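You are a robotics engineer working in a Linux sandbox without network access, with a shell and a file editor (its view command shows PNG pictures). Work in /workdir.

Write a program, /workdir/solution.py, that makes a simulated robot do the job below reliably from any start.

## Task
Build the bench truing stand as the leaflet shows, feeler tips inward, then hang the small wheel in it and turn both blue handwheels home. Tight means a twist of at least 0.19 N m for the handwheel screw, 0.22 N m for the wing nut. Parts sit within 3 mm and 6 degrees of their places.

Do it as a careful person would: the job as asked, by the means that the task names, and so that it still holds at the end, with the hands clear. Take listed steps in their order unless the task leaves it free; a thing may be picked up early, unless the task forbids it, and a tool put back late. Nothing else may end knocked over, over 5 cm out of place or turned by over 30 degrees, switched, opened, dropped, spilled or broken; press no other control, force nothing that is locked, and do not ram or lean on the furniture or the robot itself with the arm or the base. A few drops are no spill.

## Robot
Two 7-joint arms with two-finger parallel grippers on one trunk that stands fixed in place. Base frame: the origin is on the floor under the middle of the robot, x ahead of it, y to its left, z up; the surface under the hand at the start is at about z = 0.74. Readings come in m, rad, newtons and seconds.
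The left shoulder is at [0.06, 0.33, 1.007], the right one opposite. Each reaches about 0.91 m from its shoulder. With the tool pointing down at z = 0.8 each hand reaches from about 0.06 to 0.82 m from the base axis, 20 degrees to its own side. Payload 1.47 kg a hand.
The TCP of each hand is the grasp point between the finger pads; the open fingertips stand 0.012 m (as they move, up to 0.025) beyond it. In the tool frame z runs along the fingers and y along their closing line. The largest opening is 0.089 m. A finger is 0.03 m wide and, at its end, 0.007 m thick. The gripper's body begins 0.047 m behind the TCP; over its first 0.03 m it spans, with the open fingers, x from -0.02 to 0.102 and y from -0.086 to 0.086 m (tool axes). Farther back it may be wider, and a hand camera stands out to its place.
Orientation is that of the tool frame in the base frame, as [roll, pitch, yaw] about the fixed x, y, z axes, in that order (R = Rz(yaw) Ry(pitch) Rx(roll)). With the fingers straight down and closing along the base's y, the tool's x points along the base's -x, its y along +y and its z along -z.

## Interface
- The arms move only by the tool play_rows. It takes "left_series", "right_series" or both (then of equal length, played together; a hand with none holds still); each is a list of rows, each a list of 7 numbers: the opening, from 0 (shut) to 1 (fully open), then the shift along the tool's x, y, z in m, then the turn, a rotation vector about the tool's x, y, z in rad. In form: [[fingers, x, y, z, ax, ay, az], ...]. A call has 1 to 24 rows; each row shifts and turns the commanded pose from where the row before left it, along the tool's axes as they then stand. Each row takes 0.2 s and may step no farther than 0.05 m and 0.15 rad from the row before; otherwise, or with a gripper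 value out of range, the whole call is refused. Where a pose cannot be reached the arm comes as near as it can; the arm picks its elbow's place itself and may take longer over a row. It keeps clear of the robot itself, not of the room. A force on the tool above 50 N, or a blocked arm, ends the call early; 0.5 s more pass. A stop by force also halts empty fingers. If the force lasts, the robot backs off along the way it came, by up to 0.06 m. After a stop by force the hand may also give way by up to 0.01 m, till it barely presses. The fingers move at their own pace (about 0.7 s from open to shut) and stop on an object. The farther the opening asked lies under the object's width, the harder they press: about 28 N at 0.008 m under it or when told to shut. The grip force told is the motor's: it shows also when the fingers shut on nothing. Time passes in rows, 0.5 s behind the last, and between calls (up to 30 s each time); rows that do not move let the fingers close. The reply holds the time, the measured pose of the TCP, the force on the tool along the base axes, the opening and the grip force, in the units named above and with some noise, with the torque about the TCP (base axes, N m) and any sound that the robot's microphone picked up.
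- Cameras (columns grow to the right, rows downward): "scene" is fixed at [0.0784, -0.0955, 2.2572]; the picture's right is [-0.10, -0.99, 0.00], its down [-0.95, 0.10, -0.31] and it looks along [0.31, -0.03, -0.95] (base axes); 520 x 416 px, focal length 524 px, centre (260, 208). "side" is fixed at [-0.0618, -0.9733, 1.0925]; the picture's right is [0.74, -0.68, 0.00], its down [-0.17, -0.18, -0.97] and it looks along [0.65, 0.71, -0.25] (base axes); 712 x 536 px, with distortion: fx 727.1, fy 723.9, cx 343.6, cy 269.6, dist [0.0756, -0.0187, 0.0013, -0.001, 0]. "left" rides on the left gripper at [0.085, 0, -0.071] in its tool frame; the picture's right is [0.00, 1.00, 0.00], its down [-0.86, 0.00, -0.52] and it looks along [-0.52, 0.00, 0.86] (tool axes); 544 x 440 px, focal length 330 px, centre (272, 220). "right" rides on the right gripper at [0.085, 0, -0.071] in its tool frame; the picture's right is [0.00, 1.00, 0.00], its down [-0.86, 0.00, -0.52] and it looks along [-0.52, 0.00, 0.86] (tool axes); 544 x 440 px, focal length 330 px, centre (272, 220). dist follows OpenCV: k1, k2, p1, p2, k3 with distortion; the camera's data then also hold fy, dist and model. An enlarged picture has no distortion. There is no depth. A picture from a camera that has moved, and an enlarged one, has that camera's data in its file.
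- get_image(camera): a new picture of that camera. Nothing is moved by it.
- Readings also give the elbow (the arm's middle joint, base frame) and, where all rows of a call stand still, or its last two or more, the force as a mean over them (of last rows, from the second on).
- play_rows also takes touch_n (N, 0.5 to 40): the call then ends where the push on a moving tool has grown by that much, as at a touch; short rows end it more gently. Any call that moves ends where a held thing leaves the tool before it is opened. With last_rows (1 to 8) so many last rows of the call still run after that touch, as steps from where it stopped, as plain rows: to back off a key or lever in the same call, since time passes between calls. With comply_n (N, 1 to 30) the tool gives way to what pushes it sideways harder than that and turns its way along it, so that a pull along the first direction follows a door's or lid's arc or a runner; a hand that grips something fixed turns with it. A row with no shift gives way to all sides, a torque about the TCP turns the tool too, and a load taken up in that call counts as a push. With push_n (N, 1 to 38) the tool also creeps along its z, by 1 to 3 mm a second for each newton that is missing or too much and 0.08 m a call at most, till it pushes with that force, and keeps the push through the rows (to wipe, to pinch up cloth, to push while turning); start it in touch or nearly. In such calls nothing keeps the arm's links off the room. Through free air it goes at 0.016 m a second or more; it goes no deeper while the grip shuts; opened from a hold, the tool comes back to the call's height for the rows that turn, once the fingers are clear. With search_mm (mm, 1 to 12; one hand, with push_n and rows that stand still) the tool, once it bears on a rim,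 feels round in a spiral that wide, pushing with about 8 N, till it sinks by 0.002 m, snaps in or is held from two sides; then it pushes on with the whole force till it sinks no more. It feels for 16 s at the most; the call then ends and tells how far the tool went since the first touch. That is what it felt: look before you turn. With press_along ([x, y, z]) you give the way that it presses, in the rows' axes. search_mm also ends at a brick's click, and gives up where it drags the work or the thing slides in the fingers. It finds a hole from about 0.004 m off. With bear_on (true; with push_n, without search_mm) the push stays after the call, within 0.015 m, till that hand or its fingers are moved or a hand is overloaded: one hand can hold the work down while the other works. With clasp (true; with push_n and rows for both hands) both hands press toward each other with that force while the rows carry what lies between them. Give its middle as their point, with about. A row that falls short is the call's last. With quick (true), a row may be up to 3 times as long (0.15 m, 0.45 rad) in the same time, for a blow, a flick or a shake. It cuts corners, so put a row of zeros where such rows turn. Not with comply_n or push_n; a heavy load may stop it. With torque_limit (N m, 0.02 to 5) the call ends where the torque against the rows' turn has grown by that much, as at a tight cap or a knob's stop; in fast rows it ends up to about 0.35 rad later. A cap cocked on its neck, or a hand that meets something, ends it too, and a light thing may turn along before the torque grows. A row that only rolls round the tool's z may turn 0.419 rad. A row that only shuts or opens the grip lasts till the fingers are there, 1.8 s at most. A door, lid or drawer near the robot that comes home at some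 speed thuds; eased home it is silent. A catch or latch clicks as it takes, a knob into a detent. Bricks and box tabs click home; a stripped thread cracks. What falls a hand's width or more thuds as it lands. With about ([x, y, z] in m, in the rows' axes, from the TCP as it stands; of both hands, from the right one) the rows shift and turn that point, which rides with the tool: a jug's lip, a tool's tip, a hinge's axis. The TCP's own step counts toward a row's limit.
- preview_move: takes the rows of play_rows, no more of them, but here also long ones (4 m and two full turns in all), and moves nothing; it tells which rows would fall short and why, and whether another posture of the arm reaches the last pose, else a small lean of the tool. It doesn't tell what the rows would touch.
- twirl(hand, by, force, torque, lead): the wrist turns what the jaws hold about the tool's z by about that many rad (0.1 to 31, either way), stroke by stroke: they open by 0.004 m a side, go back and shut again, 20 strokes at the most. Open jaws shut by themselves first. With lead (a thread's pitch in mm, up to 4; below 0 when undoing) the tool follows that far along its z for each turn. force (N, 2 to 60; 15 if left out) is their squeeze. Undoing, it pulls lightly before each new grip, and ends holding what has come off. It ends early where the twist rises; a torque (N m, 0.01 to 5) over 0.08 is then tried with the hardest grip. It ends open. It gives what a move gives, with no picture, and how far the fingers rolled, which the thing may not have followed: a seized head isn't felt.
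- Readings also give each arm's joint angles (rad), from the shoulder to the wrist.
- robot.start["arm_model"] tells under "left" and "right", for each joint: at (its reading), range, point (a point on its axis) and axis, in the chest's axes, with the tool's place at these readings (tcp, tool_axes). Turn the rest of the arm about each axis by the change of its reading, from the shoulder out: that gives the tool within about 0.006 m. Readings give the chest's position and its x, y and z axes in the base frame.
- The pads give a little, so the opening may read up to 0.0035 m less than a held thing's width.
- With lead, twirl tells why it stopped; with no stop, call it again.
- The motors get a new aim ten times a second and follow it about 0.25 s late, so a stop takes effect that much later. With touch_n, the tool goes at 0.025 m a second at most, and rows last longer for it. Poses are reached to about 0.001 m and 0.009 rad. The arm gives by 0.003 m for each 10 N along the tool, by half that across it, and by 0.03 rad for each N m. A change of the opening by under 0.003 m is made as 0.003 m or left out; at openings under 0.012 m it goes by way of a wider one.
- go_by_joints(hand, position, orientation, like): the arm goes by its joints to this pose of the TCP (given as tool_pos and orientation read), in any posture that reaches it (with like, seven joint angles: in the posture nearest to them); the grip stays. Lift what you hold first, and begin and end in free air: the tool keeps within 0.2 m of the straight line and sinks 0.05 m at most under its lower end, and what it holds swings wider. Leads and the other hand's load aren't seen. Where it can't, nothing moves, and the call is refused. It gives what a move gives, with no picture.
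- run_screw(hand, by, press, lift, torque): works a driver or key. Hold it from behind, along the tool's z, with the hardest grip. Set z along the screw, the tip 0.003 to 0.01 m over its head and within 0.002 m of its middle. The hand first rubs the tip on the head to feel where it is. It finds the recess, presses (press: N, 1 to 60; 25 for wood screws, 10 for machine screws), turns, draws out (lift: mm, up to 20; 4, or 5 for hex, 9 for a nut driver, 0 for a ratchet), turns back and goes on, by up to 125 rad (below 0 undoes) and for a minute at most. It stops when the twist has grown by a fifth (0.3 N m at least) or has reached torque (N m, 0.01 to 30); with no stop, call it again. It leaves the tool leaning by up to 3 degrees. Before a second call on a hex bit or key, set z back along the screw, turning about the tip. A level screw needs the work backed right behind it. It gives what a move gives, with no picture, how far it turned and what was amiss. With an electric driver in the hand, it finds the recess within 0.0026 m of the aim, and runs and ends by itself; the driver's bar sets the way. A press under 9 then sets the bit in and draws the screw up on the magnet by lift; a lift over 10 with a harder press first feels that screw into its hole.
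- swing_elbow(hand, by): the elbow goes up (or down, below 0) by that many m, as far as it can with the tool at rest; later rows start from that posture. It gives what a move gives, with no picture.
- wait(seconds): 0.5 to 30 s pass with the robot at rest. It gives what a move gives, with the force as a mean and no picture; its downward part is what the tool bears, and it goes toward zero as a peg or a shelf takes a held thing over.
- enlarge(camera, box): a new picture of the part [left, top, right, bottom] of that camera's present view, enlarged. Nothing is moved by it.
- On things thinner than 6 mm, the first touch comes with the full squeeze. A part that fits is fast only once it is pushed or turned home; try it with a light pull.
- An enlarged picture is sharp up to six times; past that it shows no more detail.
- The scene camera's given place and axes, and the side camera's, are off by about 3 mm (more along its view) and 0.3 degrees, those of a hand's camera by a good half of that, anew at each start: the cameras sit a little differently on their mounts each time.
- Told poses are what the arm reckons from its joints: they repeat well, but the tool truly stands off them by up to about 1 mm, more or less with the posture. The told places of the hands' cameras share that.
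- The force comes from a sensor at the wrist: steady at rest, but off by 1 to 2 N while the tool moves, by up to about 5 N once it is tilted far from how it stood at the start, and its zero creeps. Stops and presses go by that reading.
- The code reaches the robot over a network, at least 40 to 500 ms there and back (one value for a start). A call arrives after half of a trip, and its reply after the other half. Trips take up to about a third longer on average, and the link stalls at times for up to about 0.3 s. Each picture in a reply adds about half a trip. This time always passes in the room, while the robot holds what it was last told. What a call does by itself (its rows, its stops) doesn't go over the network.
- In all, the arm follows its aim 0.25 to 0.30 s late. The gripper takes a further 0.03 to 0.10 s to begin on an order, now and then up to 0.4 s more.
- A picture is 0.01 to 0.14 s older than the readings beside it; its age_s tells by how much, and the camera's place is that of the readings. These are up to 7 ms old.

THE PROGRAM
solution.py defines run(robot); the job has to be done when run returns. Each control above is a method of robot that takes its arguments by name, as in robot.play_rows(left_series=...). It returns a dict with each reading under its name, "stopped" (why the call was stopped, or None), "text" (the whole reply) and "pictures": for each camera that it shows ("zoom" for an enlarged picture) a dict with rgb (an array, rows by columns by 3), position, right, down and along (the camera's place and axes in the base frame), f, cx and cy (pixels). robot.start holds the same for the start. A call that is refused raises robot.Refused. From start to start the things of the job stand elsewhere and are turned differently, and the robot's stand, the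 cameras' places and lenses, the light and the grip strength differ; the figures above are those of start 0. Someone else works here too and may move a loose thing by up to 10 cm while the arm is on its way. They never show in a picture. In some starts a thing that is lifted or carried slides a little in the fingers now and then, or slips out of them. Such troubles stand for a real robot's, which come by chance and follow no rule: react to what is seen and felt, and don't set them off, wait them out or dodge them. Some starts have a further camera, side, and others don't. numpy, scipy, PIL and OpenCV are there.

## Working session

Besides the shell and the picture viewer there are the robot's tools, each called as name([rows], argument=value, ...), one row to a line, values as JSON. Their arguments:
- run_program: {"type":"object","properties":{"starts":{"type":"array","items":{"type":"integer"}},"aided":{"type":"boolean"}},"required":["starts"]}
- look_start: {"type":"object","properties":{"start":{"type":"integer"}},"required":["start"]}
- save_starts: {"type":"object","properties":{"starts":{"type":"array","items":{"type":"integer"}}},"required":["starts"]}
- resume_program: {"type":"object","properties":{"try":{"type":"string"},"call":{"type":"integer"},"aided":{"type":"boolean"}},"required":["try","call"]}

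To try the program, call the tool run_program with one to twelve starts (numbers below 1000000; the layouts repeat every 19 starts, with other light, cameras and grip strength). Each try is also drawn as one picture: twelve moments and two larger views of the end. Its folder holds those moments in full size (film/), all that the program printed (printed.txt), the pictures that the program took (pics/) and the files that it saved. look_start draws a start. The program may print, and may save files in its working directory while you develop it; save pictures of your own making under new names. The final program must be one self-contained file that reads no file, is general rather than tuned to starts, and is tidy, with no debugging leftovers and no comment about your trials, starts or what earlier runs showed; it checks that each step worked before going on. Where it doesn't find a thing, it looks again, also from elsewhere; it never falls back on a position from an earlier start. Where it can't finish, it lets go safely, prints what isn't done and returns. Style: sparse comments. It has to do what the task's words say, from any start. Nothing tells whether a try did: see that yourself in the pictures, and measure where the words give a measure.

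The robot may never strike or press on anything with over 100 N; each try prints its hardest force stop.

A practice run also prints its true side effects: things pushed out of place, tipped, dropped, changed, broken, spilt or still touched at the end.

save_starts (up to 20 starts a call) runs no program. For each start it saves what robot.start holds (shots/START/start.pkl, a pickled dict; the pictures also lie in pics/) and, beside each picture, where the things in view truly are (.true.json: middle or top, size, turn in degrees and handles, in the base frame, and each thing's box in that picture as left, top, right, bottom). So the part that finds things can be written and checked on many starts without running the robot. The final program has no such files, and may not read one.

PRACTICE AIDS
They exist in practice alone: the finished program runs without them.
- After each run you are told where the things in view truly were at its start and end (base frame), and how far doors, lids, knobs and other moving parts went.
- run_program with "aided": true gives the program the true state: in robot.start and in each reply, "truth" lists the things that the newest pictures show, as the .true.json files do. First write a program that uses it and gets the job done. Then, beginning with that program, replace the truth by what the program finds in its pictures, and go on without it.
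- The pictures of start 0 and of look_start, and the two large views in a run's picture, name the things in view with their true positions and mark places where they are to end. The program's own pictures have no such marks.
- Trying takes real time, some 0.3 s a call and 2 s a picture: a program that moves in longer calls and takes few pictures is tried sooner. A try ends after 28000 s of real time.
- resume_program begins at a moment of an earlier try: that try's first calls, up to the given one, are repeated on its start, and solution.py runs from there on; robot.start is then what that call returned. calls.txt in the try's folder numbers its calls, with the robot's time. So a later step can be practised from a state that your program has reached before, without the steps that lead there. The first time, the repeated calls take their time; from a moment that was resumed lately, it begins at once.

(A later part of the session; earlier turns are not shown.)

```bash
cd /workdir; cat src/d_vision.py src/d_wfit.py src/e_chain.py
```

```text
# ---------------------------------------------------------------- pictures

class View:
    """A picture from a hand's camera."""

    def __init__(self, picture, side, mount, white, gap):
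        self.side, self.tool, self.mount, self.gap = side, camera_of(picture) @ inv(MOUNT), mount, gap
        self.f, self.centre = float(picture['f']), np.array([picture['cx'], picture['cy']], float)
        self.image = cv2.GaussianBlur(np.asarray(picture['rgb'], np.float32), (0, 0), 0.6) / np.float32(white)
        self.size = np.array(self.image.shape[1::-1])
        self.maps = {}

    @property
    def pose(self):
        return self.tool @ self.mount

    @property
    def blocks(self):
        return [(shape, self.tool @ at) for shape, at in fingers(self.gap, FINGER_ROOM)]

    @property
    def eye(self):
        return self.pose[:3, 3]

    def project(self, P):
        Q = (np.asarray(P, float) - self.eye) @ self.pose[:3, :3]
        return self.centre + self.f * Q[..., :2] / np.maximum(Q[..., 2:], 1.0)

    def scale(self, p):
        return self.f / max(np.dot(p - self.eye, self.pose[:3, 2]), 20.0)

    def on_plane(self, uv, z):
        uv = np.asarray(uv, float)
        ray = np.concatenate([(uv - self.centre) / self.f, np.ones(uv.shape[:-1] + (1,))], -1) @ self.pose[:3, :3].T
        return self.eye + ray * (z - self.eye[2]) / np.minimum(ray[..., 2:], -1e-3)

    def inside(self, uv, margin=0):
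        return np.all((uv >= margin) & (uv <= self.size - margin), axis=-1)

    def shows(self, p, margin=0):
        return np.dot(p - self.eye, self.pose[:3, 2]) > 40 and self.inside(self.project(p), margin * self.scale(p))

    def likeness(self, colour):
        if colour not in self.maps:
            self.maps[colour] = colour_map(self.image, colour)
        return self.maps[colour]


def camera_of(picture):
    axes = np.column_stack([picture['right'], picture['down'], picture['along']])
    return pose(1000 * np.asarray(picture['position']), Rotation.from_matrix(axes).as_matrix())


def sample(image, uv):
    uv = (uv - 0.5).astype(np.float32)
    return cv2.remap(image, uv[..., 0], uv[..., 1], cv2.INTER_LINEAR, borderMode=cv2.BORDER_REPLICATE)


def ramp(x, a, b):
    return np.clip((x - a) / (b - a), 0, 1)


def colour_map(image, colour):
    """How much each pixel looks like that material, from 0 to 1; the bench's grey is about 128."""
    r, g, b = np.log(np.moveaxis(image, 2, 0) + 6)
    if colour == 'green':
        return ramp(g - r, 0.06, 0.18) * ramp(g - b, -0.05, 0.05)
    if colour == 'red':
        return ramp((r - g) - np.abs(g - b), 0.2, 0.5)
    if colour == 'blue':
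        return ramp(b - r, 0.25, 0.45) * ramp(b - g, 0.0, 0.1)
    if colour == 'brass':
        return ramp((g - b) - (r - g), 0.3, 0.55) * ramp(r - g, 0.0, 0.1)
    if colour == 'wood':
        return ramp(r - b, 0.2, 0.4) * ramp(r - g, 0.6, 0.45) * ramp(r - g, 0.05, 0.12)
    if colour == 'black':
        return ramp(np.maximum(np.maximum(r, g), b), 4.65, 4.25) * ramp(np.abs(r - b), 0.6, 0.35)
    if colour == 'paper':
        return ramp(g, 4.95, 5.2) * ramp(r - b, 0.4, 0.25)
    if colour == 'steel':
        return ramp(np.abs(r - b), 0.4, 0.2) * ramp(g - r, 0.18, 0.06) * ramp(g, 3.9, 4.3)
    return np.ones_like(g)


def share_of(colour, view, points):
    uv = view.project(points)
    return float(np.mean(sample(view.likeness(colour), uv[None]) * view.inside(uv)))


def white_of(pictures):
    """The colour of the grey bench in these pictures, over 128."""
    pixels = np.vstack([cv2.blur(np.asarray(p['rgb'], np.float32), (5, 5))[::4, ::4].reshape(-1, 3) for p in pictures])
    r, g, b = np.log(pixels.T + 1)
    grey = (pixels.max(1) > 55) & (pixels.max(1) < 235) & (np.abs(g - (r + b) / 2) < 0.07) & (b - r < 0.35)
    if grey.sum() < 200:
        return np.ones(3)
    grey &= r - b <= np.percentile((r - b)[grey], 45)
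    return np.median(pixels[grey], 0) / 128


def visible_edges(shape, T, view, others):
    """The numbers of the edge points in view, and for each 0 on a crease, 1 before the thing itself, 2 on its outline."""
    eye = apply(inv(T), view.eye)
    ray = eye - shape.points
    ray /= np.linalg.norm(ray, axis=1)[:, None]
    f1, f2 = np.sum(ray * shape.n1, 1), np.sum(ray * shape.n2, 1)
    outline = f1 * f2 < 0
    crease = (np.minimum(f1, f2) > 0.1) & ~shape.smooth
    i = np.flatnonzero(outline | crease)
    i = i[view.inside(view.project(apply(T, shape.points[i])), 3)]
    out = shape.n1[i] + shape.n2[i]
    lifted = shape.points[i] + 0.5 * ray[i] + 0.15 * out / np.linalg.norm(out, axis=1)[:, None]
    shown = ~shape.hides(eye, lifted)
    i, lifted = i[shown], lifted[shown]
    for other, at in others:
        shown = ~other.hides(apply(inv(at), view.eye), apply(inv(at) @ T, lifted))
        i, lifted = i[shown], lifted[shown]
    behind = lifted - 2 * shape.radius * ray[i]
    return i, outline[i] * (2 - shape.hides(eye, behind + (lifted - shape.points[i])))


def match_edges(shape, T, view, i, outline, reach):
    """Looks across each edge for its picture: gives points, normals, offsets in pixels, strengths."""
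    P = apply(T, shape.points[i])
    uv = view.project(P)
    along = view.project(P + 0.1 * shape.tangents[i] @ T[:3, :3].T) - uv
    stretch = np.linalg.norm(along, axis=1) + 1e-9
    along /= stretch[:, None]
    normal = along[:, ::-1] * (1, -1)
    outward = view.project(P + 0.1 * (shape.n1[i] + shape.n2[i]) @ T[:3, :3].T) - uv
    normal *= np.where(np.sum(normal * outward, 1) < 0, -1, 1)[:, None]
    scale = view.scale(P.mean(0))
    sigma = max(reach * scale, 1.0)
    pitch = max(0.5, sigma / 6)
    k = int(2.2 * sigma / pitch) + 6
    steps = np.arange(-k, k + 1) * pitch
    line = uv[:, None] + steps[None, :, None] * normal[:, None]
    profile = sum(sample(view.image, line + s * along[:, None]) for s in (-1.5, 0, 1.5)) / 3
    w = max(1, int(round(1 / pitch)))
    change = np.zeros(profile.shape[:2], np.float32)
    a, b = profile[:, 2 * w:], profile[:, :-2 * w]
    change[:, w:-w] = np.linalg.norm(a - b, axis=2) / (np.linalg.norm(a + b, axis=2) / 2 + 60)
    own = np.empty_like(change)
    for colour in set(shape.colours[i]):
        rows = shape.colours[i] == colour
        own[rows] = sample(view.likeness(colour), line[rows])
    far = max(1, int(round(2 / pitch)))
    within, without = np.roll(own, far, 1), np.roll(own, -far, 1)
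    plain = (outline == 2) & ~np.isin(shape.colours[i], ('any', 'steel'))
    fits = np.where(outline[:, None], (0.15 + 0.85 * within) * (1 - 0.6 * without * plain[:, None]),
                    0.05 + 0.35 * np.maximum(within, without))
    fits[outline == 1] *= 0.7
    strength = change ** 2 / (change ** 2 + 0.05 ** 2) * fits * view.inside(line, 1)
    peak = (change >= np.roll(change, 1, 1)) & (change > np.roll(change, -1, 1))
    peak[:, :far + 1] = peak[:, -far - 1:] = False
    best = np.argmax(peak * strength * np.sqrt(change) * np.exp(-0.5 * (steps / sigma) ** 2), 1)
    best = np.clip(best, 1, len(steps) - 2)
    rows = np.arange(len(i))
    lo, mid, hi = change[rows, best - 1], change[rows, best], change[rows, best + 1]
    offset = steps[best] + pitch * np.clip(0.5 * (lo - hi) / np.minimum(lo - 2 * mid + hi, -1e-6), -1, 1)
    weight = shape.weights[i] * np.minimum(1, stretch / (0.1 * scale))
    return P, normal, offset, (peak * strength)[rows, best], weight

def pulls(shape, T, view, seen, reach):
    """Edge points, how their misses change as they move, the misses, their trust, and the outline found and due."""
    i, outline = seen
    P, normal, miss, strength, weight = match_edges(shape, T, view, i, outline, reach)
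    scale = view.scale(P.mean(0))
    Q = (P - view.eye) @ view.pose[:3, :3]
    slope = view.f / Q[:, 2:] * np.c_[normal, -np.sum(normal * Q[:, :2], 1) / Q[:, 2]] @ view.pose[:3, :3].T
    sure = strength * weight / (1 + (miss / max(0.6 * reach * scale, 0.6)) ** 2) ** 2 / max(1, 0.24 * scale) ** 2
    due = weight * (outline == 2)
    return P, slope, miss, sure, np.array([np.sum((strength * due)[np.abs(miss) < max(1.2, 0.6 * scale)]), due.sum()])


def levers(P, slope, axes):
    return np.c_[slope @ axes[:3, :3], np.cross(P - axes[:3, 3], slope) @ axes[:3, :3]]


def nudge(step):
    return pose(step[:3]) @ turn(step[3:])


def fit(parts, T, views, spread, others=(), reaches=(3, 2, 1.3, 0.9, 0.6), axes=None):
    """Moves the parts, as one body at T, till their edges lie on those of the pictures.

    `spread` tells how far it may plausibly shift along and turn about the axes of the pose `axes`.
    Gives the pose and the share of its outline that the pictures bear out.
    """
    axes = pose(apply(T @ parts[0][1], parts[0][0].middle)) if axes is None else axes
    trust, gone, seen = 1 / np.square(spread), np.zeros(6), {}
    for number, reach in enumerate(reaches):
        H, b, outline = np.diag(trust), -trust * gone, np.array([0.0, 8.0])
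        for (v, view), (k, (shape, offset)) in itertools.product(enumerate(views), enumerate(parts)):
            if number % 3 == 0:
                rest = [(s, T @ at) for s, at in parts[:k] + parts[k + 1:]]
                seen[v, k] = visible_edges(shape, T @ offset, view, [*others, *rest, *view.blocks])
            if len(seen[v, k][0]) > 3:
                P, slope, miss, sure, share = pulls(shape, T @ offset, view, seen[v, k], reach)
                J = levers(P, slope, axes)
                H, b, outline = H + J.T @ (J * sure[:, None]), b + J.T @ (sure * miss), outline + share
        step = np.linalg.solve(H, b)
        T = axes @ nudge(step) @ inv(axes) @ T
        axes, gone = moved(axes, axes[:3, :3] @ step[:3]), gone + step
    return T, outline[0] / outline[1]


def adjust(things, views, mounts):
    """Fits the cameras' seats on the hands, the level things' places and each view's stance to all pictures at once."""
    sides, seats = list(mounts), dict(mounts)
    spread = [(1.7, 1.7, 2.5, 0.005, 0.005, 0.006)] * len(sides) + [(9, 9, 0.1, 0.002, 0.002, 0.1)] * len(things)
    trust = 1 / np.square(spread + [(0.5, 0.5, 0.5, 0.001, 0.001, 0.001)] * len(views))
    gone = np.zeros(trust.shape)
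    for reach in (5, 3.5, 2.5, 1.5, 1, 0.8, 0.8):
        H, b = np.diag(trust.ravel()), -(trust * gone).ravel()
        placed = [(t.kind.shape, t.pose) for t in things]
        for v, view in enumerate(views, len(spread)):
            for k, (shape, T) in enumerate(placed + [(s, view.tool @ at) for s, at in fingers(view.gap)]):
                loose = k < len(placed)
                seen = visible_edges(shape, T, view, placed[:k] + placed[k + 1:] + view.blocks if loose else ())
                if len(seen[0]) > 3 and shape.colour != 'paper':
                    P, slope, miss, sure, _ = pulls(shape, T, view, seen, reach if loose else reach / 2.5)
                    J = np.zeros((len(P), *trust.shape))
                    J[:, sides.index(view.side)] = -levers(P, slope, view.pose)
                    if loose:
                        J[:, len(sides) + k] = levers(P, slope, pose(things[k].middle))
                        J[:, v] = -levers(P, slope, view.tool)
                    J, sure = J.reshape(len(P), -1), sure * (1 if loose else 0.2)
                    H, b = H + J.T @ (J * sure[:, None]), b + J.T @ (sure * miss)
        gone += (steps := np.linalg.solve(H, b).reshape(-1, 6))
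        seats = {side: seats[side] @ nudge(step) for side, step in zip(sides, steps)}
        for thing, step in zip(things, steps[len(sides):]):
            thing.pose = pose(thing.middle) @ nudge(step) @ pose(-thing.middle) @ thing.pose
        for view, step in zip(views, steps[len(spread):]):
            view.tool, view.mount = view.tool @ nudge(step), seats[view.side]
    return seats


def fit_kind(kind, guesses, views, spread, others, reaches, axes=None):
    """The best fit from any of the guesses; the first of them is preferred."""
    fits = [fit([(kind.shape, np.eye(4))], T, views, spread, others, reaches, axes) for T in guesses]
    return max(fits, key=lambda c: c[1] + 0.1 * (c is fits[0]))


def in_phase(kind, T, views, others):
    """The pose T, turned so that the lobes of a round thing lie as in the pictures."""
    if len(kind.phases) == 1:
        return T
    return max((fit_kind(kind, [T @ spin], views, (3, 3, 3, 0.03, 0.03, 0.03), others, (3, 2, 1.2)) + (T @ spin,)
                for spin in kind.phases), key=lambda c: c[1])[2]


def silhouette(shape, T, project, size, colour=None):
    """2 where the thing has that colour, 1 over the rest of it."""
    mask = np.zeros(size[::-1], np.uint8)
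    corners = np.clip(16 * (project(apply(T, shape.corners)) - 0.5), -1e5, 1e5).astype(np.int32)
    outlines = np.split(corners, np.cumsum([len(piece.corners) for piece in shape.solids]))
    for value, k in sorted((1 + (piece.colour == colour), k) for k, piece in enumerate(shape.solids)):
        cv2.fillConvexPoly(mask, cv2.convexHull(outlines[k]), value, shift=4)
    return mask


def open_part(view, others, colour):
    """1 where the picture shows neither the fingers nor a known thing that could pass for this colour."""
    mask = np.zeros(view.image.shape[:2], np.uint8)
    for shape, T in [*view.blocks, *((s, T) for s, T in others if {colour, 'paper'} & set(s.colours))]:
        mask |= silhouette(shape, T, view.project, view.size)
    return np.float32(1 - cv2.dilate(mask, np.ones((3, 3), np.uint8)))


def coverage(shape, T, views, free):
    """The share of the thing's main colour that the pictures show where it is due."""
    due = [(silhouette(shape, T, view.project, view.size, shape.colour) == 2) * f for view, f in zip(views, free)]
    return sum(np.sum(d * view.likeness(shape.colour)) for d, view in zip(due, views)) / (sum(map(np.sum, due)) + 1)


def blobs(kind, view, free, z):
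    """Patches of this kind's colour: their size against the thing's, and their place if they lie at height z."""
    mask = (view.likeness(kind.shape.colour) * free > 0.5).astype(np.uint8)
    _, _, stats, middles = cv2.connectedComponentsWithStats(cv2.morphologyEx(mask, cv2.MORPH_CLOSE, np.ones((3, 3))))
    places = view.on_plane(middles[1:] + 0.5, z)
    shares = [area / (view.scale(p) * kind.shape.radius) ** 2 for area, p in zip(stats[1:, 4], places)]
    return [(share, p) for p, share in zip(places, shares) if 0.04 < share < 5]


def sweep(kind, view, free, seed, rests, span, yaws=None, keep=2):
    """Tries each rest at each yaw within `span` of the seed, on a level plane laid into the picture."""
    shape = kind.shape
    cell = float(np.clip(shape.radius / 22, 0.7, 5))
    height = seed[2] + apply(rests[0], shape.core)[2]
    margin, reach = int(1.5 * shape.radius / cell) + 4, int(span / cell) + 1
    grid = seed[:2] + cell * np.stack(np.meshgrid(*[np.arange(-margin - reach, margin + reach + 1)] * 2), 2)
    uv = view.project(np.dstack([grid, np.full(grid.shape[:2], height)]))
    blur = max(0.4 * cell * view.scale(seed), 0.3)
    flat = np.log(sample(cv2.GaussianBlur(view.image, (0, 0), blur), uv) + 25)
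    slope = cv2.Sobel(flat, cv2.CV_32F, 1, 0) + 1j * cv2.Sobel(flat, cv2.CV_32F, 0, 1)
    grain = np.sum(slope ** 2, 2) / (np.sum(np.abs(slope) ** 2, 2) + 0.15)
    like = sample(cv2.GaussianBlur(view.likeness(shape.colour), (0, 0), blur), uv)
    size, side = [fft.next_fast_len(len(grid), True)] * 2, 2 * margin + 1
    field = fft.rfft2(np.float32([grain.real, grain.imag, like - 0.3] * (view.inside(uv, 2) * sample(free, uv))), size)

    def project(Q):
        return (view.on_plane(view.project(Q), height)[:, :2] - seed[:2]) / cell + margin + 0.5

    found, step = [], 4.5 * cell / shape.radius
    for number, rest in enumerate(rests):
        period = 2 * PI / np.sum(kind.twins[:, :3, :3] @ rest[2, :3] @ rest[2, :3] > 0.9999)
        for yaw in np.arange(0, period, step) if yaws is None else yaws:
            T = level(*seed, yaw) @ rest
            whole = silhouette(shape, T, project, (side, side), shape.colour).astype(np.float32)
            mask, soft = np.maximum(whole - 1, 0), cv2.GaussianBlur(np.sqrt(whole), (0, 0), 1.0)
            rim = cv2.Sobel(soft, cv2.CV_32F, 1, 0) + 1j * cv2.Sobel(soft, cv2.CV_32F, 0, 1)
            rim = rim ** 2 / (np.abs(rim) + 1e-3) / (np.abs(rim).sum() + 1)
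            halo = cv2.dilate(mask, np.ones((7, 7))) - mask
            fill = mask / (mask.sum() + 1) - 0.7 * halo / (halo.sum() + 1)
            template = fft.rfft2(np.float32([rim.real, rim.imag, fill]), size)
            response = fft.irfft2(np.sum(field * template.conj(), 0), size)[:2 * reach + 1, :2 * reach + 1].copy()
            for _ in range(keep if span > 2 * shape.radius else 1):
                _, score, _, at = cv2.minMaxLoc(response)
                found.append((score - 0.01 * number, moved(T, cell * np.r_[np.array(at) - reach, 0])))
                cv2.circle(response, at, int(shape.radius / cell), -1, -1)
    best = []
    for score, T in sorted(found, key=lambda c: -c[0]):
        if len(best) < keep and not any(kind.alike(T, U, 0.5 * shape.radius, 0.5) for _, U in best):
            best.append((score, T))
    if yaws is None:
        for k, (_, T) in enumerate(best):
            p = np.r_[apply(T, shape.core)[:2], seed[2]]
            best[k] = sweep(kind, view, free, p, [moved(T, -p)], 6 * cell, step * np.linspace(-0.9, 0.9, 7), 1)[0]
    return best
# ---------------------------------------------------------------- kinematics

class Chain:
    """One arm's kinematics, for many poses at once."""

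    def __init__(self, model, chest):
        self.at, self.limits = np.array(model['at']), np.array(model['range'])
        self.axes = np.array(model['axis']) @ chest[:3, :3].T
        self.points = apply(chest, 1000 * np.array(model['point']))
        self.tool = chest @ pose(1000 * np.array(model['tcp']), np.array(model['tool_axes']).T)
        self.shoulder = self.points[1]
        self.points[6] += self.axes[6] * np.dot(self.points[5] - self.points[6], self.axes[6])
        K = np.cross(np.eye(3), self.axes[:, None])
        self.skew = K, K @ K

    def forward(self, Q):
        T, axes, points = np.tile(np.eye(4), (len(Q), 1, 1)), [], []
        R, p = T[:, :3, :3], T[:, :3, 3]
        for j, a in enumerate((Q - self.at).T[..., None, None]):
            axes.append(R @ self.axes[j])
            points.append(R @ self.points[j] + p)
            R = R @ (np.eye(3) + np.sin(a) * self.skew[0][j] + (1 - np.cos(a)) * self.skew[1][j])
            p = points[-1] - R @ self.points[j]
        T[:, :3, :3], T[:, :3, 3] = R, p
        return T @ self.tool, np.stack(axes, 1), np.stack(points, 1)

    def solve(self, tools):
        """Joints with the elbow up, the strain of that posture (infinite out of reach), and the joints' places."""
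        p, z = tools[:, :3, 3], tools[:, :3, 2]
        out = p - 247 * z - self.shoulder
        spread = np.hypot(out[:, 0], out[:, 1])
        far = np.clip(np.hypot(spread - 70, out[:, 2]), 150, 640)
        Q, todo = np.zeros((len(p), 7)), np.arange(len(p))
        Q[:, 0] = np.arctan2(out[:, 1], out[:, 0]) * self.axes[0, 2]
        Q[:, 1] = np.arctan2(spread - 70, out[:, 2]) - np.arccos((far ** 2 - 34400) / (596 * far)) - 0.18
        Q[:, 3] = 3.54 - np.arccos((212000 - far ** 2) / 209200)
        Q[:, 5] = PI - Q[:, 1] - Q[:, 3]
        stiffness = np.diag([1, 1, 8, 1, 1, 1]) * 0.002
        for _ in range(20):
            T, axes, points = self.forward(Q[todo])
            error = np.c_[(p[todo] - T[:, :3, 3]) / 300, z[todo] - T[:, :3, 2]]
            J = np.concatenate([np.cross(axes, T[:, None, :3, 3] - points) / 300,
                                np.cross(axes, T[:, None, :3, 2])], 2)[:, :6]
            step = np.linalg.solve(J @ J.transpose(0, 2, 1) + stiffness, J @ error[..., None])[..., 0]
            Q[todo, :6] += step / np.maximum(1, np.abs(step).max(1, keepdims=True) / 0.4)
            Q[:, 3] = np.maximum(Q[:, 3], 0.5)
            todo = todo[np.abs(error).max(1) > 0.001]
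            if not len(todo):
                break
        T, axes, points = self.forward(Q)
        x0, x1 = T[:, :3, 0], tools[:, :3, 0]
        Q[:, 6] = np.arctan2(np.sum(np.cross(x0, x1) * axes[:, 6], 1), np.sum(x0 * x1, 1))
        spare = np.minimum(Q - self.limits[:, 0], self.limits[:, 1] - Q)
        spare[:, 3] = np.minimum(spare[:, 3], Q[:, 3] - 0.5)
        spare = spare[:, :6].min(1)
        strain = (ramp(spare, 0.5, 0.1) + 2 * ramp(np.abs(Q[:, 0]), 1.3, 2) + 2 * ramp(np.abs(Q[:, 2]), 0.1, 0.5)
                  + 2 * ramp(np.abs(Q[:, 4]), 1.5, 2.3) + 1.5 * ramp(Q[:, 5], 0.45, 0))
        strain[spare < 0.1] = strain[todo] = np.inf
        return Q, strain, points


def glide(A, B, shares):
    """Poses on the straight way from A to B."""
    s = np.asarray(shares, float)[:, None]
    T = np.tile(np.eye(4), (len(s), 1, 1))
    T[:, :3, :3] = Rotation.from_rotvec(s * rotvec(B[:3, :3] @ A[:3, :3].T)).as_matrix() @ A[:3, :3]
    T[:, :3, 3] = A[:3, 3] + s * (B[:3, 3] - A[:3, 3])
    return T


def cheapest_way(cost):
    """The nodes on the cheapest way from node 0 to node 1; none if there is no way."""
    before = dijkstra(np.where(np.isfinite(cost), cost, 0), indices=0, return_predecessors=True)[1]
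    way = [1]
    while way[0] > 0:
        way.insert(0, before[way[0]])
    return way if way[0] == 0 else []
```

```bash
cd /workdir; cat src/f_arm.py src/g_bench.py
```

```text
# ---------------------------------------------------------------- the arms

def link_hull(points):
    """Boxes round the forearm and the wrist."""
    a, b = points[:, [3, 5]], points[:, [5, 6]]
    z = (b - a) / np.linalg.norm(b - a, axis=2, keepdims=True)
    x = np.cross(z, Z) + 1e-6
    x /= np.linalg.norm(x, axis=2, keepdims=True)
    hull = np.tile(np.eye(4), (len(points), 2, 1, 1))
    hull[:, :, :3] = np.stack([70 * x, 50 * np.cross(z, x), (b - a) / 2 + 40 * z, (a + b) / 2], 3)
    return hull


def aimed(eye, target, up):
    """The tool pose whose camera stands at `eye` and looks at `target`."""
    along = np.asarray(target, float) - eye
    return frame(eye, along, np.cross(along, up)) @ inv(MOUNT)


class Arm:
    def __init__(self, robot, side, readings):
        self.robot, self.side, self.readings = robot, side, readings
        chest = pose(1000 * np.array(readings['chest position']), np.array(readings['chest axes']).T)
        self.chain = Chain(readings['arm_model'][side], chest)
        self.lens, self.bias = robot.start['pictures'][side], np.zeros(3)
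        self.bias = (camera_of(self.lens) - self.pose @ MOUNT)[:3, 3]
        self.aim, self.opening = self.pose, self.gap
        self.mount, self.white = MOUNT, np.ones(3)
        self.held, self.grip, self.width = None, np.eye(4), 0.0
        outward = np.sign(self.chain.shoulder[1])
        self.berth = frame((330, 500 * outward, 1110), -Z, (1, outward, 0))
        self.parked = False

    def read(self, name):
        return np.array(self.readings[f'{self.side}_{name}'], float)

    @property
    def pose(self):
        R = Rotation.from_euler('xyz', self.read('orientation')).as_matrix()
        return pose(1000 * self.read('tool_pos') + self.bias, R)

    @property
    def gap(self):
        return 1000 * float(self.read('finger_gap'))

    @property
    def joints(self):
        return self.read('joint angles')

    @property
    def force(self):
        return self.read('wrist_force')

    @property
    def twist(self):
        return -float(self.read('moment') @ self.pose[:3, 2])

    @property
    def hull(self):
        points = self.chain.forward(self.joints[None])[2]
        return np.concatenate([self.pose @ hand_hull(self.gap), link_hull(points)[0]])

    def call(self, name, **arguments):
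        try:
            reply = getattr(self.robot, name)(**arguments)
        except self.robot.Refused as refusal:
            raise Trouble(f'the robot refused a move ({refusal})')
        self.readings.update(reply)
        return reply

    def rows(self, path, gaps):
        steps = [inv(a) @ b for a, b in zip([self.aim, *path], path)]
        return [[float(np.clip(g / WIDEST, 0, 1)), *(s[:3, 3] / 1000).tolist(), *rotvec(s).tolist()]
                for s, g in zip(steps, gaps)]

    def play(self, path, gap=None, **options):
        """One row for each pose; gives the reason if the arm stopped early."""
        gaps = np.broadcast_to(self.opening if gap is None else gap, len(path))
        for i in range(0, len(path), 24):
            part = path[i:i + 24]
            stopped = self.call('play_rows', **{self.side + '_series': self.rows(part, gaps[i:])}, **options)['stopped']
            self.opening = float(gaps[i + len(part) - 1])
            self.arrive(part[-1], stopped or 'push_n' in options)
            if stopped:
                return stopped
        return None

    def take(self, thing):
        self.held, self.grip, self.width = thing, inv(self.pose) @ thing.pose, self.gap

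    def arrive(self, goal, gave_way):
        """Notes where the arm now aims, and checks that it still holds what it held."""
        thing, (off, twist) = self.held, apart(goal, self.pose)
        self.aim = self.pose if gave_way or off > 2 or twist > 0.03 else goal
        if thing and self.opening < self.width - 1 and self.gap < 0.65 * self.opening + 0.35 * self.width:
            self.held = None
            if thing.seat is None:
                thing.pose, thing.known = self.pose @ self.grip, False
            raise Slipped(f'the {thing.kind.name} has left the fingers')

    def line(self, goal, pace=30.0, spin=0.14):
        off, twist = apart(self.aim, goal)
        n = int(max(off / pace, twist / spin)) + 1
        return list(glide(self.aim, goal, np.arange(1, n + 1) / n))

    def move(self, goal, pace=30.0, gap=None):
        self.confirm(goal, self.play(self.line(goal, pace), gap))

    def confirm(self, goal, stopped):
        if stopped or apart(self.pose, goal)[0] > 15:
            raise Trouble(f'the {self.side} arm did not arrive ({stopped})')

    def touch(self, goal, force=3.0, pace=2.0):
        """Creeps toward the goal; tells whether it met something, twice at the same place."""
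        for attempt in range(5):
            before = self.pose
            if not self.play(self.line(goal, pace, 0.03), touch_n=force):
                return False
            if attempt and apart(before, self.pose)[0] < 0.6:
                break
        return True

    def feel(self, along, force=6.0, width=2.5):
        """Feels round for a hole and presses into it."""
        self.play([self.aim] * 2, push_n=force, search_mm=width, press_along=(along @ self.aim[:3, :3]).tolist())

    def wiggle(self, along, point, swing, force=4.0):
        """Presses while it turns to and fro round that line."""
        path = [turned(self.aim, along * swing * np.sin(a), point) for a in np.linspace(0, 2 * PI, 17)[1:]]
        self.play(path, push_n=force, press_along=(along @ self.aim[:3, :3]).tolist())

    def roll(self, by, step=0.4, lead=0.0, **options):
        """Turns about the tool's z, following a thread of that lead; gives how far it came and why it stopped."""
        start, angles = self.aim, np.linspace(0, by, int(abs(by) / step) + 2)[1:]
        stopped = self.play([start @ turn(Z, a) @ shift(z=lead * a / (2 * PI)) for a in angles], **options)
        return by / 2 + wrap(rotvec(inv(start) @ self.pose)[2] - by / 2), stopped

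    def holds_back(self, along):
        """Tells by a light pull whether the held thing is fast."""
        start = self.pose
        return self.touch(moved(self.aim, 4 * along), 2.5, 0.7) and apart(start, self.pose)[0] < 2.5

    def set_gap(self, gap):
        self.play([self.aim], gap)

    def settle(self, goal, within=0.4):
        """Goes to the goal and takes out what the joints lag behind."""
        for _ in range(3):
            off, twist = apart(self.pose, goal)
            if off < within and twist < 0.006:
                break
            self.aim = self.pose
            self.move(goal, 10)

    def clearance(self, tools, gap, fixed, load=(), points=None):
        """The room left round the hand and what it carries, for each tool pose."""
        hull = np.concatenate([hand_hull(gap), load]) if len(load) else hand_hull(gap)
        moving = tools[:, None] @ hull
        if points is not None:
            moving = np.concatenate([moving, link_hull(points)], 1)
        return room(moving, fixed).min(1)

    def exits(self, T, count):
        """Poses that lead away from T: straight up, straight back, and up with the wrist tipped toward the shoulder."""
        inward = unit((self.chain.shoulder - T[:3, 3]) * (1, 1, 0))
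        exits = [moved(T, far * way) for way in (Z, -T[:3, 2]) for far in (30, 60, 110, 170, 250)]
        for far in np.geomspace(30, 350, count):
            tipped = turned(T, np.cross(Z, inward) * dice.uniform(-0.2, 1) * far / 350, T[:3, 3])
            exits.append(moved(tipped, far * unit(Z + 0.4 * inward + dice.normal(0, 0.5, 3))))
        return exits

    def route(self, goal, fixed, count):
        """Postures that lead to the goal by free, straight moves of the joints; none if it finds no way."""
        load = self.grip @ self.held.kind.hull if self.held else ()
        lane = [pose((340, y, 1120), self.berth[:3, :3]) for y in range(-450, 451, 150)]
        Q, strain, _ = self.chain.solve(np.array([goal, *self.exits(self.aim, count), *self.exits(goal, count), *lane]))
        if not np.isfinite(strain[0]):
            raise Trouble(f'the {self.side} arm does not reach so far')
        Q[-len(lane):, 6] = (self.joints[6] + Q[0, 6]) / 2
        Q = np.vstack([self.joints, np.clip(Q[np.isfinite(strain)], *self.chain.limits.T)])
        ends, _, points = self.chain.forward(Q[:2])
        given = self.clearance(ends, self.gap, fixed, load, points) - 1.5

        def risk(Q):
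            tools, _, points = self.chain.forward(Q)
            far = np.linalg.norm((tools[:, None, :3, 3] - ends[:, :3, 3]) * (1, 1, 0.2), axis=2)
            wanted = np.minimum((given + 0.15 * np.maximum(far - 20, 0)).min(1), 38)
            free = self.clearance(tools, self.gap, fixed, load, points)
            tight = np.maximum(wanted - free, 0) / (np.abs(free) + 2)
            return np.where(free < np.minimum(wanted, 5), np.inf, 3 * tight)

        risks = risk(Q)
        Q, risks = Q[risks < 20], risks[risks < 20]
        cost = 0.7 + np.linalg.norm((Q[:, None] - Q) * (1, 1, 1, 1, 0.6, 0.6, 0.3), axis=2)
        bound, tested = cost + np.maximum(risks[:, None], risks), np.full(cost.shape, np.inf)
        fresh = np.ones(cost.shape, bool)
        for attempt in range(600):
            way = cheapest_way(bound)
            legs = [leg for leg in zip(way, way[1:]) if fresh[leg]]
            if not legs or attempt > 80 and cheapest_way(tested):
                break
            i, j = leg = legs[-(attempt % 2)]
            steps = int(np.abs(Q[j] - Q[i]) @ (60, 70, 30, 55, 30, 40, 16)) + 4
            fresh[leg], tested[leg] = False, cost[leg] + risk(np.linspace(Q[i], Q[j], steps)).max()
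            bound[leg] = tested[leg]
        return Q[cheapest_way(tested)]

    def hop(self, goal, joints):
        stopped = self.call('go_by_joints', hand=self.side, position=((goal[:3, 3] - self.bias) / 1000).tolist(),
                            orientation=Rotation.from_matrix(goal[:3, :3]).as_euler('xyz').tolist(),
                            like=joints.tolist())['stopped']
        self.arrive(goal, stopped)
        self.confirm(goal, stopped)

    def travel(self, goal, fixed, gap=None):
        """Goes round the fixed boxes to the goal, in hops that bow but little."""
        if gap is not None and gap < self.opening - 1:
            self.set_gap(gap)
        if max(apart(self.aim, goal)) > 0.01:
            Q = self.route(goal, fixed, 20)
            Q = Q if len(Q) else self.route(goal, fixed, 90)
            if not len(Q):
                raise Trouble(f'the {self.side} arm finds no free way')
            postures = []
            for a, b in zip(Q, Q[1:]):
                p = self.chain.forward(np.linspace(a, b, 9))[0][:, :3, 3]
                bow = np.linalg.norm(p - np.linspace(p[0], p[-1], 9), axis=1).max()
                postures += list(np.linspace(a, b, int(np.sqrt(bow / 45)) + 2)[1:])
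            for T, q in zip([*self.chain.forward(np.array(postures))[0][:-1], goal], postures):
                self.hop(T, q)
        if gap is not None and gap > self.opening + 1:
            self.set_gap(gap)

    def picture(self):
        return self.robot.get_image(camera=self.side)['pictures'][self.side]

    def view(self, picture, gap=None):
        return View(picture, self.side, self.mount, self.white, self.gap if gap is None else gap)

    def look(self, point=None, span=0.0):
        """A picture; with a point, enlarged so that it shows about `span` round it."""
        if point is None:
            return self.view(self.picture())
        q, lens = apply(inv(self.pose @ self.mount), point), self.lens
        size, scale = np.array(lens['rgb'].shape[1::-1]), lens['f'] / max(q[2], 1)
        half = size / 2 * np.clip(2 * span * scale / size[1], 1 / 6, 1)
        middle = np.clip((lens['cx'], lens['cy']) + scale * q[:2], half, size - half)
        part = np.r_[middle - half, middle + half].round().astype(int).tolist()
        return self.view(self.robot.enlarge(camera=self.side, box=part)['pictures']['zoom'])
# ---------------------------------------------------------------- what is on the bench

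class Thing:
    """`seat` is its pose on the base once it is mounted, `home` where it was first seen."""

    def __init__(self, kind, T):
        self.kind, self.pose, self.home, self.seat, self.known = kind, T, T, None, True
        self.missed = []

    @property
    def middle(self):
        return apply(self.pose, self.kind.shape.middle)


class Bench:
    """The things that have been seen, and how they are found in pictures."""

    def __init__(self):
        self.things, self.back = [], 720.0

    def all(self, kind):
        return [t for t in self.things if t.kind is kind]

    def loose(self, kind):
        return [t for t in self.all(kind) if t.seat is None]

    @property
    def base(self):
        return self.all(BASE)[0]

    def move_stand(self, T):
        self.base.pose = T
        for thing in self.things:
            if thing.seat is not None:
                thing.pose = T @ thing.seat

    def shapes(self, *but):
        return [(t.kind.shape, t.pose) for t in self.things if t.known and t not in but]

    def hull(self, *but):
        """Boxes round the things, the trunk, the bench top, and the unseen space behind the bench."""
        return np.concatenate([*(t.pose @ t.kind.hull for t in self.things if t.known and t not in but),
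                               [block(-300, 130, -420, 420, 0, 1070), block(150, 1500, -1500, 1500, 0, TABLE),
                                block(self.back, 1500, -1500, 1500, 0, 2500)]])

    def ground(self, p, *but):
        """The height of the highest level face under a point."""
        boxes = self.hull(*but)
        tops = boxes[:, 2, 3] + np.abs(boxes[:, 2, :3]).sum(1)
        local = np.linalg.solve(boxes[:, :3, :3], (np.c_[np.tile(p[:2], (len(boxes), 1)), boxes[:, 2, 3]]
                                                   - boxes[:, :3, 3])[..., None])[..., 0]
        wide = np.linalg.norm(boxes[:, :2, :3], axis=1)
        under = (np.abs(local).max(1) < 1) & (tops < p[2]) & (np.sort(wide, 1)[:, 1] > 8)
        return tops[under].max(initial=TABLE)

    def rested(self, kind, T, *but):
        """The rest that is nearest to this pose, if one is near."""
        middle, best = apply(T, kind.shape.middle), (1.0, None)
        floors = TABLE, self.ground(np.r_[middle[:2], apply(T, kind.shape.corners)[:, 2].min() + 5], *but)
        for rest, twin, floor in itertools.product(kind.rests, kind.twins, floors):
            up = (T @ twin)[:3, :3] @ rest[2, :3]
            rise = floor + apply(rest, kind.shape.middle)[2] - middle[2]
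            misfit = np.hypot(angle(up, Z) / 0.2, rise / 6)
            if misfit < best[0]:
                best = misfit, moved(turned(T, unit(np.cross(up, Z)) * angle(up, Z), middle), rise * Z)
        return best[1]

    def refine(self, kind, T, views, *but, first=4.0):
        """Fits a guess to the pictures, lying flat on its support if they allow that."""
        middle, others = apply(T, kind.shape.middle), self.shapes(*but)
        views = [v for v in views if v.shows(middle, -0.6 * kind.shape.radius)]
        tilt, reaches, best = min(0.2, 4 / kind.shape.radius), np.geomspace(first, 0.7, 5), []
        for spread in (10, 10, 0.1, 0.002, 0.002, 0.3), (10, 10, 3, tilt, tilt, 0.3), (5, 5, 0.1, 0.002, 0.002, 0.2):
            flat = spread[2] < 1
            guess = self.rested(kind, T, *but) if flat else T
            if guess is not None and (flat or kind.grips or not best):
                T, support = fit_kind(kind, [guess], views, spread, others, reaches[2 * bool(best):])
                best.append((support + 0.08 * flat, support, T))
        return max(best, key=lambda c: c[0])[1:]

    def seeds(self, kind, views, free, height):
        """Places worth a closer search, each with the views that show most of it."""
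        patches = sorted(((share, p, v) for v, view in enumerate(views)
                          for share, p in blobs(kind, view, free[v], TABLE + height)), key=lambda c: -c[0])
        groups = []
        for _, p, v in patches:
            if 180 < p[0] < 950 and all(norm(p - base.middle) < 700 for base in self.all(BASE)):
                near = [g for g in groups if norm(g[0][0] - p) < 0.7 * kind.shape.radius + 8]
                if near:
                    near[0].append((p, v))
                else:
                    groups.append([(p, v)])
        return [seed for group in groups for seed in group[:2]]

    def search(self, kind, views, *but, count=1, around=None, span=None, rests=None, yaws=None, least=0.35):
        """Poses at which the pictures show things of this kind, apart from the known ones; the clearest first."""
        rests, radius = rests or kind.rests, kind.shape.radius
        free = [open_part(view, self.shapes(*but), kind.shape.colour) for view in views]
        if around is None:
            seeds = self.seeds(kind, views, free, apply(rests[0], kind.shape.core)[2])
        else:
            seeds = [(around, v) for v, view in enumerate(views) if view.shows(around, -0.5 * span)]
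        guesses, tried, found, best = [], [], [], []
        span = span or 0.7 * radius + 6

        def floor(p):
            return self.ground(np.r_[p[:2], TABLE + 35], *but) if kind.grips else TABLE

        for p, v in seeds:
            near = p + span * np.array(list(itertools.product(np.linspace(-1, 1, 7), np.linspace(-1, 1, 7), [0])))
            levels = {round(floor(q)) for q in near}
            for z in levels:
                swept = sweep(kind, views[v], free[v], np.r_[p[:2], z], rests, span, yaws, count + 1)
                guesses += [(score, T) for score, T in swept if abs(floor(apply(T, kind.centre)) - z) < 7]
        for _, T in sorted(guesses, key=lambda c: -c[0]):
            if len(tried) < 3 + 3 * count and not any(kind.alike(T, U, 0.15 * radius + 2, 0.2) for U in tried):
                tried.append(T)
                found.append(self.refine(kind, T, views, *but, first=max(4, radius / 12)))
        for support, T in sorted(found, key=lambda c: -c[0] - 0.5 * coverage(kind.shape, c[1], views, free)):
            if len(best) < count and not any(kind.alike(T, U, 0.9 * radius, 4) for U in best):
                support, T = max((support, T), self.refine(kind, T, views, *but, first=max(3, radius / 15)),
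                                 key=lambda c: c[0])
                best += [T] * int(support > least)
        return best

    def add(self, kind, views, **how):
        missing = KIT[kind] - len(self.all(kind))
        for T in self.search(kind, views, count=missing, **how) if missing else ():
            self.things.append(Thing(kind, T))
            self.place(self.things[-1], T)

    def place(self, thing, T):
        """Notes where a thing has been found, and so where that is which lies on it or under it."""
        kind, before = thing.kind, thing.pose
        if kind is BASE:
            self.move_stand(T)
        if kind is TRAY:
            for other in self.loose(WASHER) + self.loose(FEELER):
                if np.all(np.abs(apply(inv(before), other.home[:3, 3])[:2]) < (110, 57)):
                    other.pose = T @ inv(before) @ other.pose if apart(other.pose, other.home)[0] < 5 else other.pose
                    other.home = T @ inv(before) @ other.home
        if kind in HOLDERS and abs(T[2, 2]) < 0.1 and abs(T[2, 3] - TABLE - kind.rests[0][2, 3]) < 3:
            self.things = [t for t in self.things
                           if t.kind is not HOLDERS[kind] or norm((t.pose - thing.home)[:2, 3]) > 20]
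            self.things.append(Thing(HOLDERS[kind], level(*T[:2, 3], TABLE, yaw_of(T[:3, 2]))))
            thing.home = T
        thing.pose, thing.known = T, True

    def find_back(self, views):
        """The bench's back edge: the first long line across the pictures behind the farthest thing."""
        least = max([t.pose[0, 3] + (185 if t.kind is LEAFLET else 55) for t in self.things] + [720])
        xs, ys = least + np.arange(-16, 120, 2.0), np.arange(-600, 500, 5.0)
        points, steps = np.dstack([*np.meshgrid(xs, ys), np.full((len(ys), len(xs)), TABLE)]), []
        for view in views:
            uv = view.project(points)
            shown = (view.inside(uv, 2) * sample(open_part(view, self.shapes(), 'paper'), uv) > 0.9).all(1)
            light = np.log(sample(view.image, uv)[shown].sum(2) + 20)
            steps += list(np.abs(light[:, 3:] - light[:, :-3]))
        lines = np.flatnonzero(np.median(steps, 0) > 0.08) if len(steps) > 30 else []
        self.back = max(least, xs[lines[0]]) if len(lines) else least

    def find_large(self, views):
        self.add(BASE, views)
        for base in self.all(BASE):
            self.add(LEAFLET, views, around=base.middle + 140 * X, span=90, yaws=rad(np.arange(-12, 13, 3)))
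        for kind in TRAY, BAR, UPRIGHT:
            self.add(kind, views, rests=kind.rests[:1])

    def look_over(self, tray, views):
        """Finds the feelers in the tray's cups and the washers on its pegs."""
        def redness(T):
            return max(share_of('red', view, apply(T, np.outer((35, 45, 55), Z))) for view in views)

        def vacant(T):
            return all(norm((t.pose - T)[:2, 3]) > 15 for t in self.all(FEELER) + self.all(WASHER))

        cups = [level(x, y, 10, PI) for x, y in CUPS]
        tray.pose = max(tray.pose @ spins(2), key=lambda T: sum(redness(T @ cup) for cup in cups))
        self.things += [Thing(FEELER, T) for T in tray.pose @ cups if redness(T) > 0.6 and vacant(T)]
        pegs = [T for T in (tray.pose @ shift(x, y, 18) for x, y in PEGS) if vacant(T)]
        fits = sorted((self.refine(WASHER, T, views) for T in pegs), key=lambda c: -c[0])
        note('pegs', np.array([c[0] for c in fits]))
        self.things += [Thing(WASHER, T) for support, T in fits[:KIT[WASHER] - len(self.all(WASHER))] if support > 0.45]

    def find_rest(self, views):
        for tray in self.all(TRAY):
            self.look_over(tray, views)
        for kind in UPRIGHT, WHEEL, SCREW, FEELER:
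            self.add(kind, views, rests=kind.rests[:1])
        self.add(NUT, views, rests=NUT.rests[:4])
```

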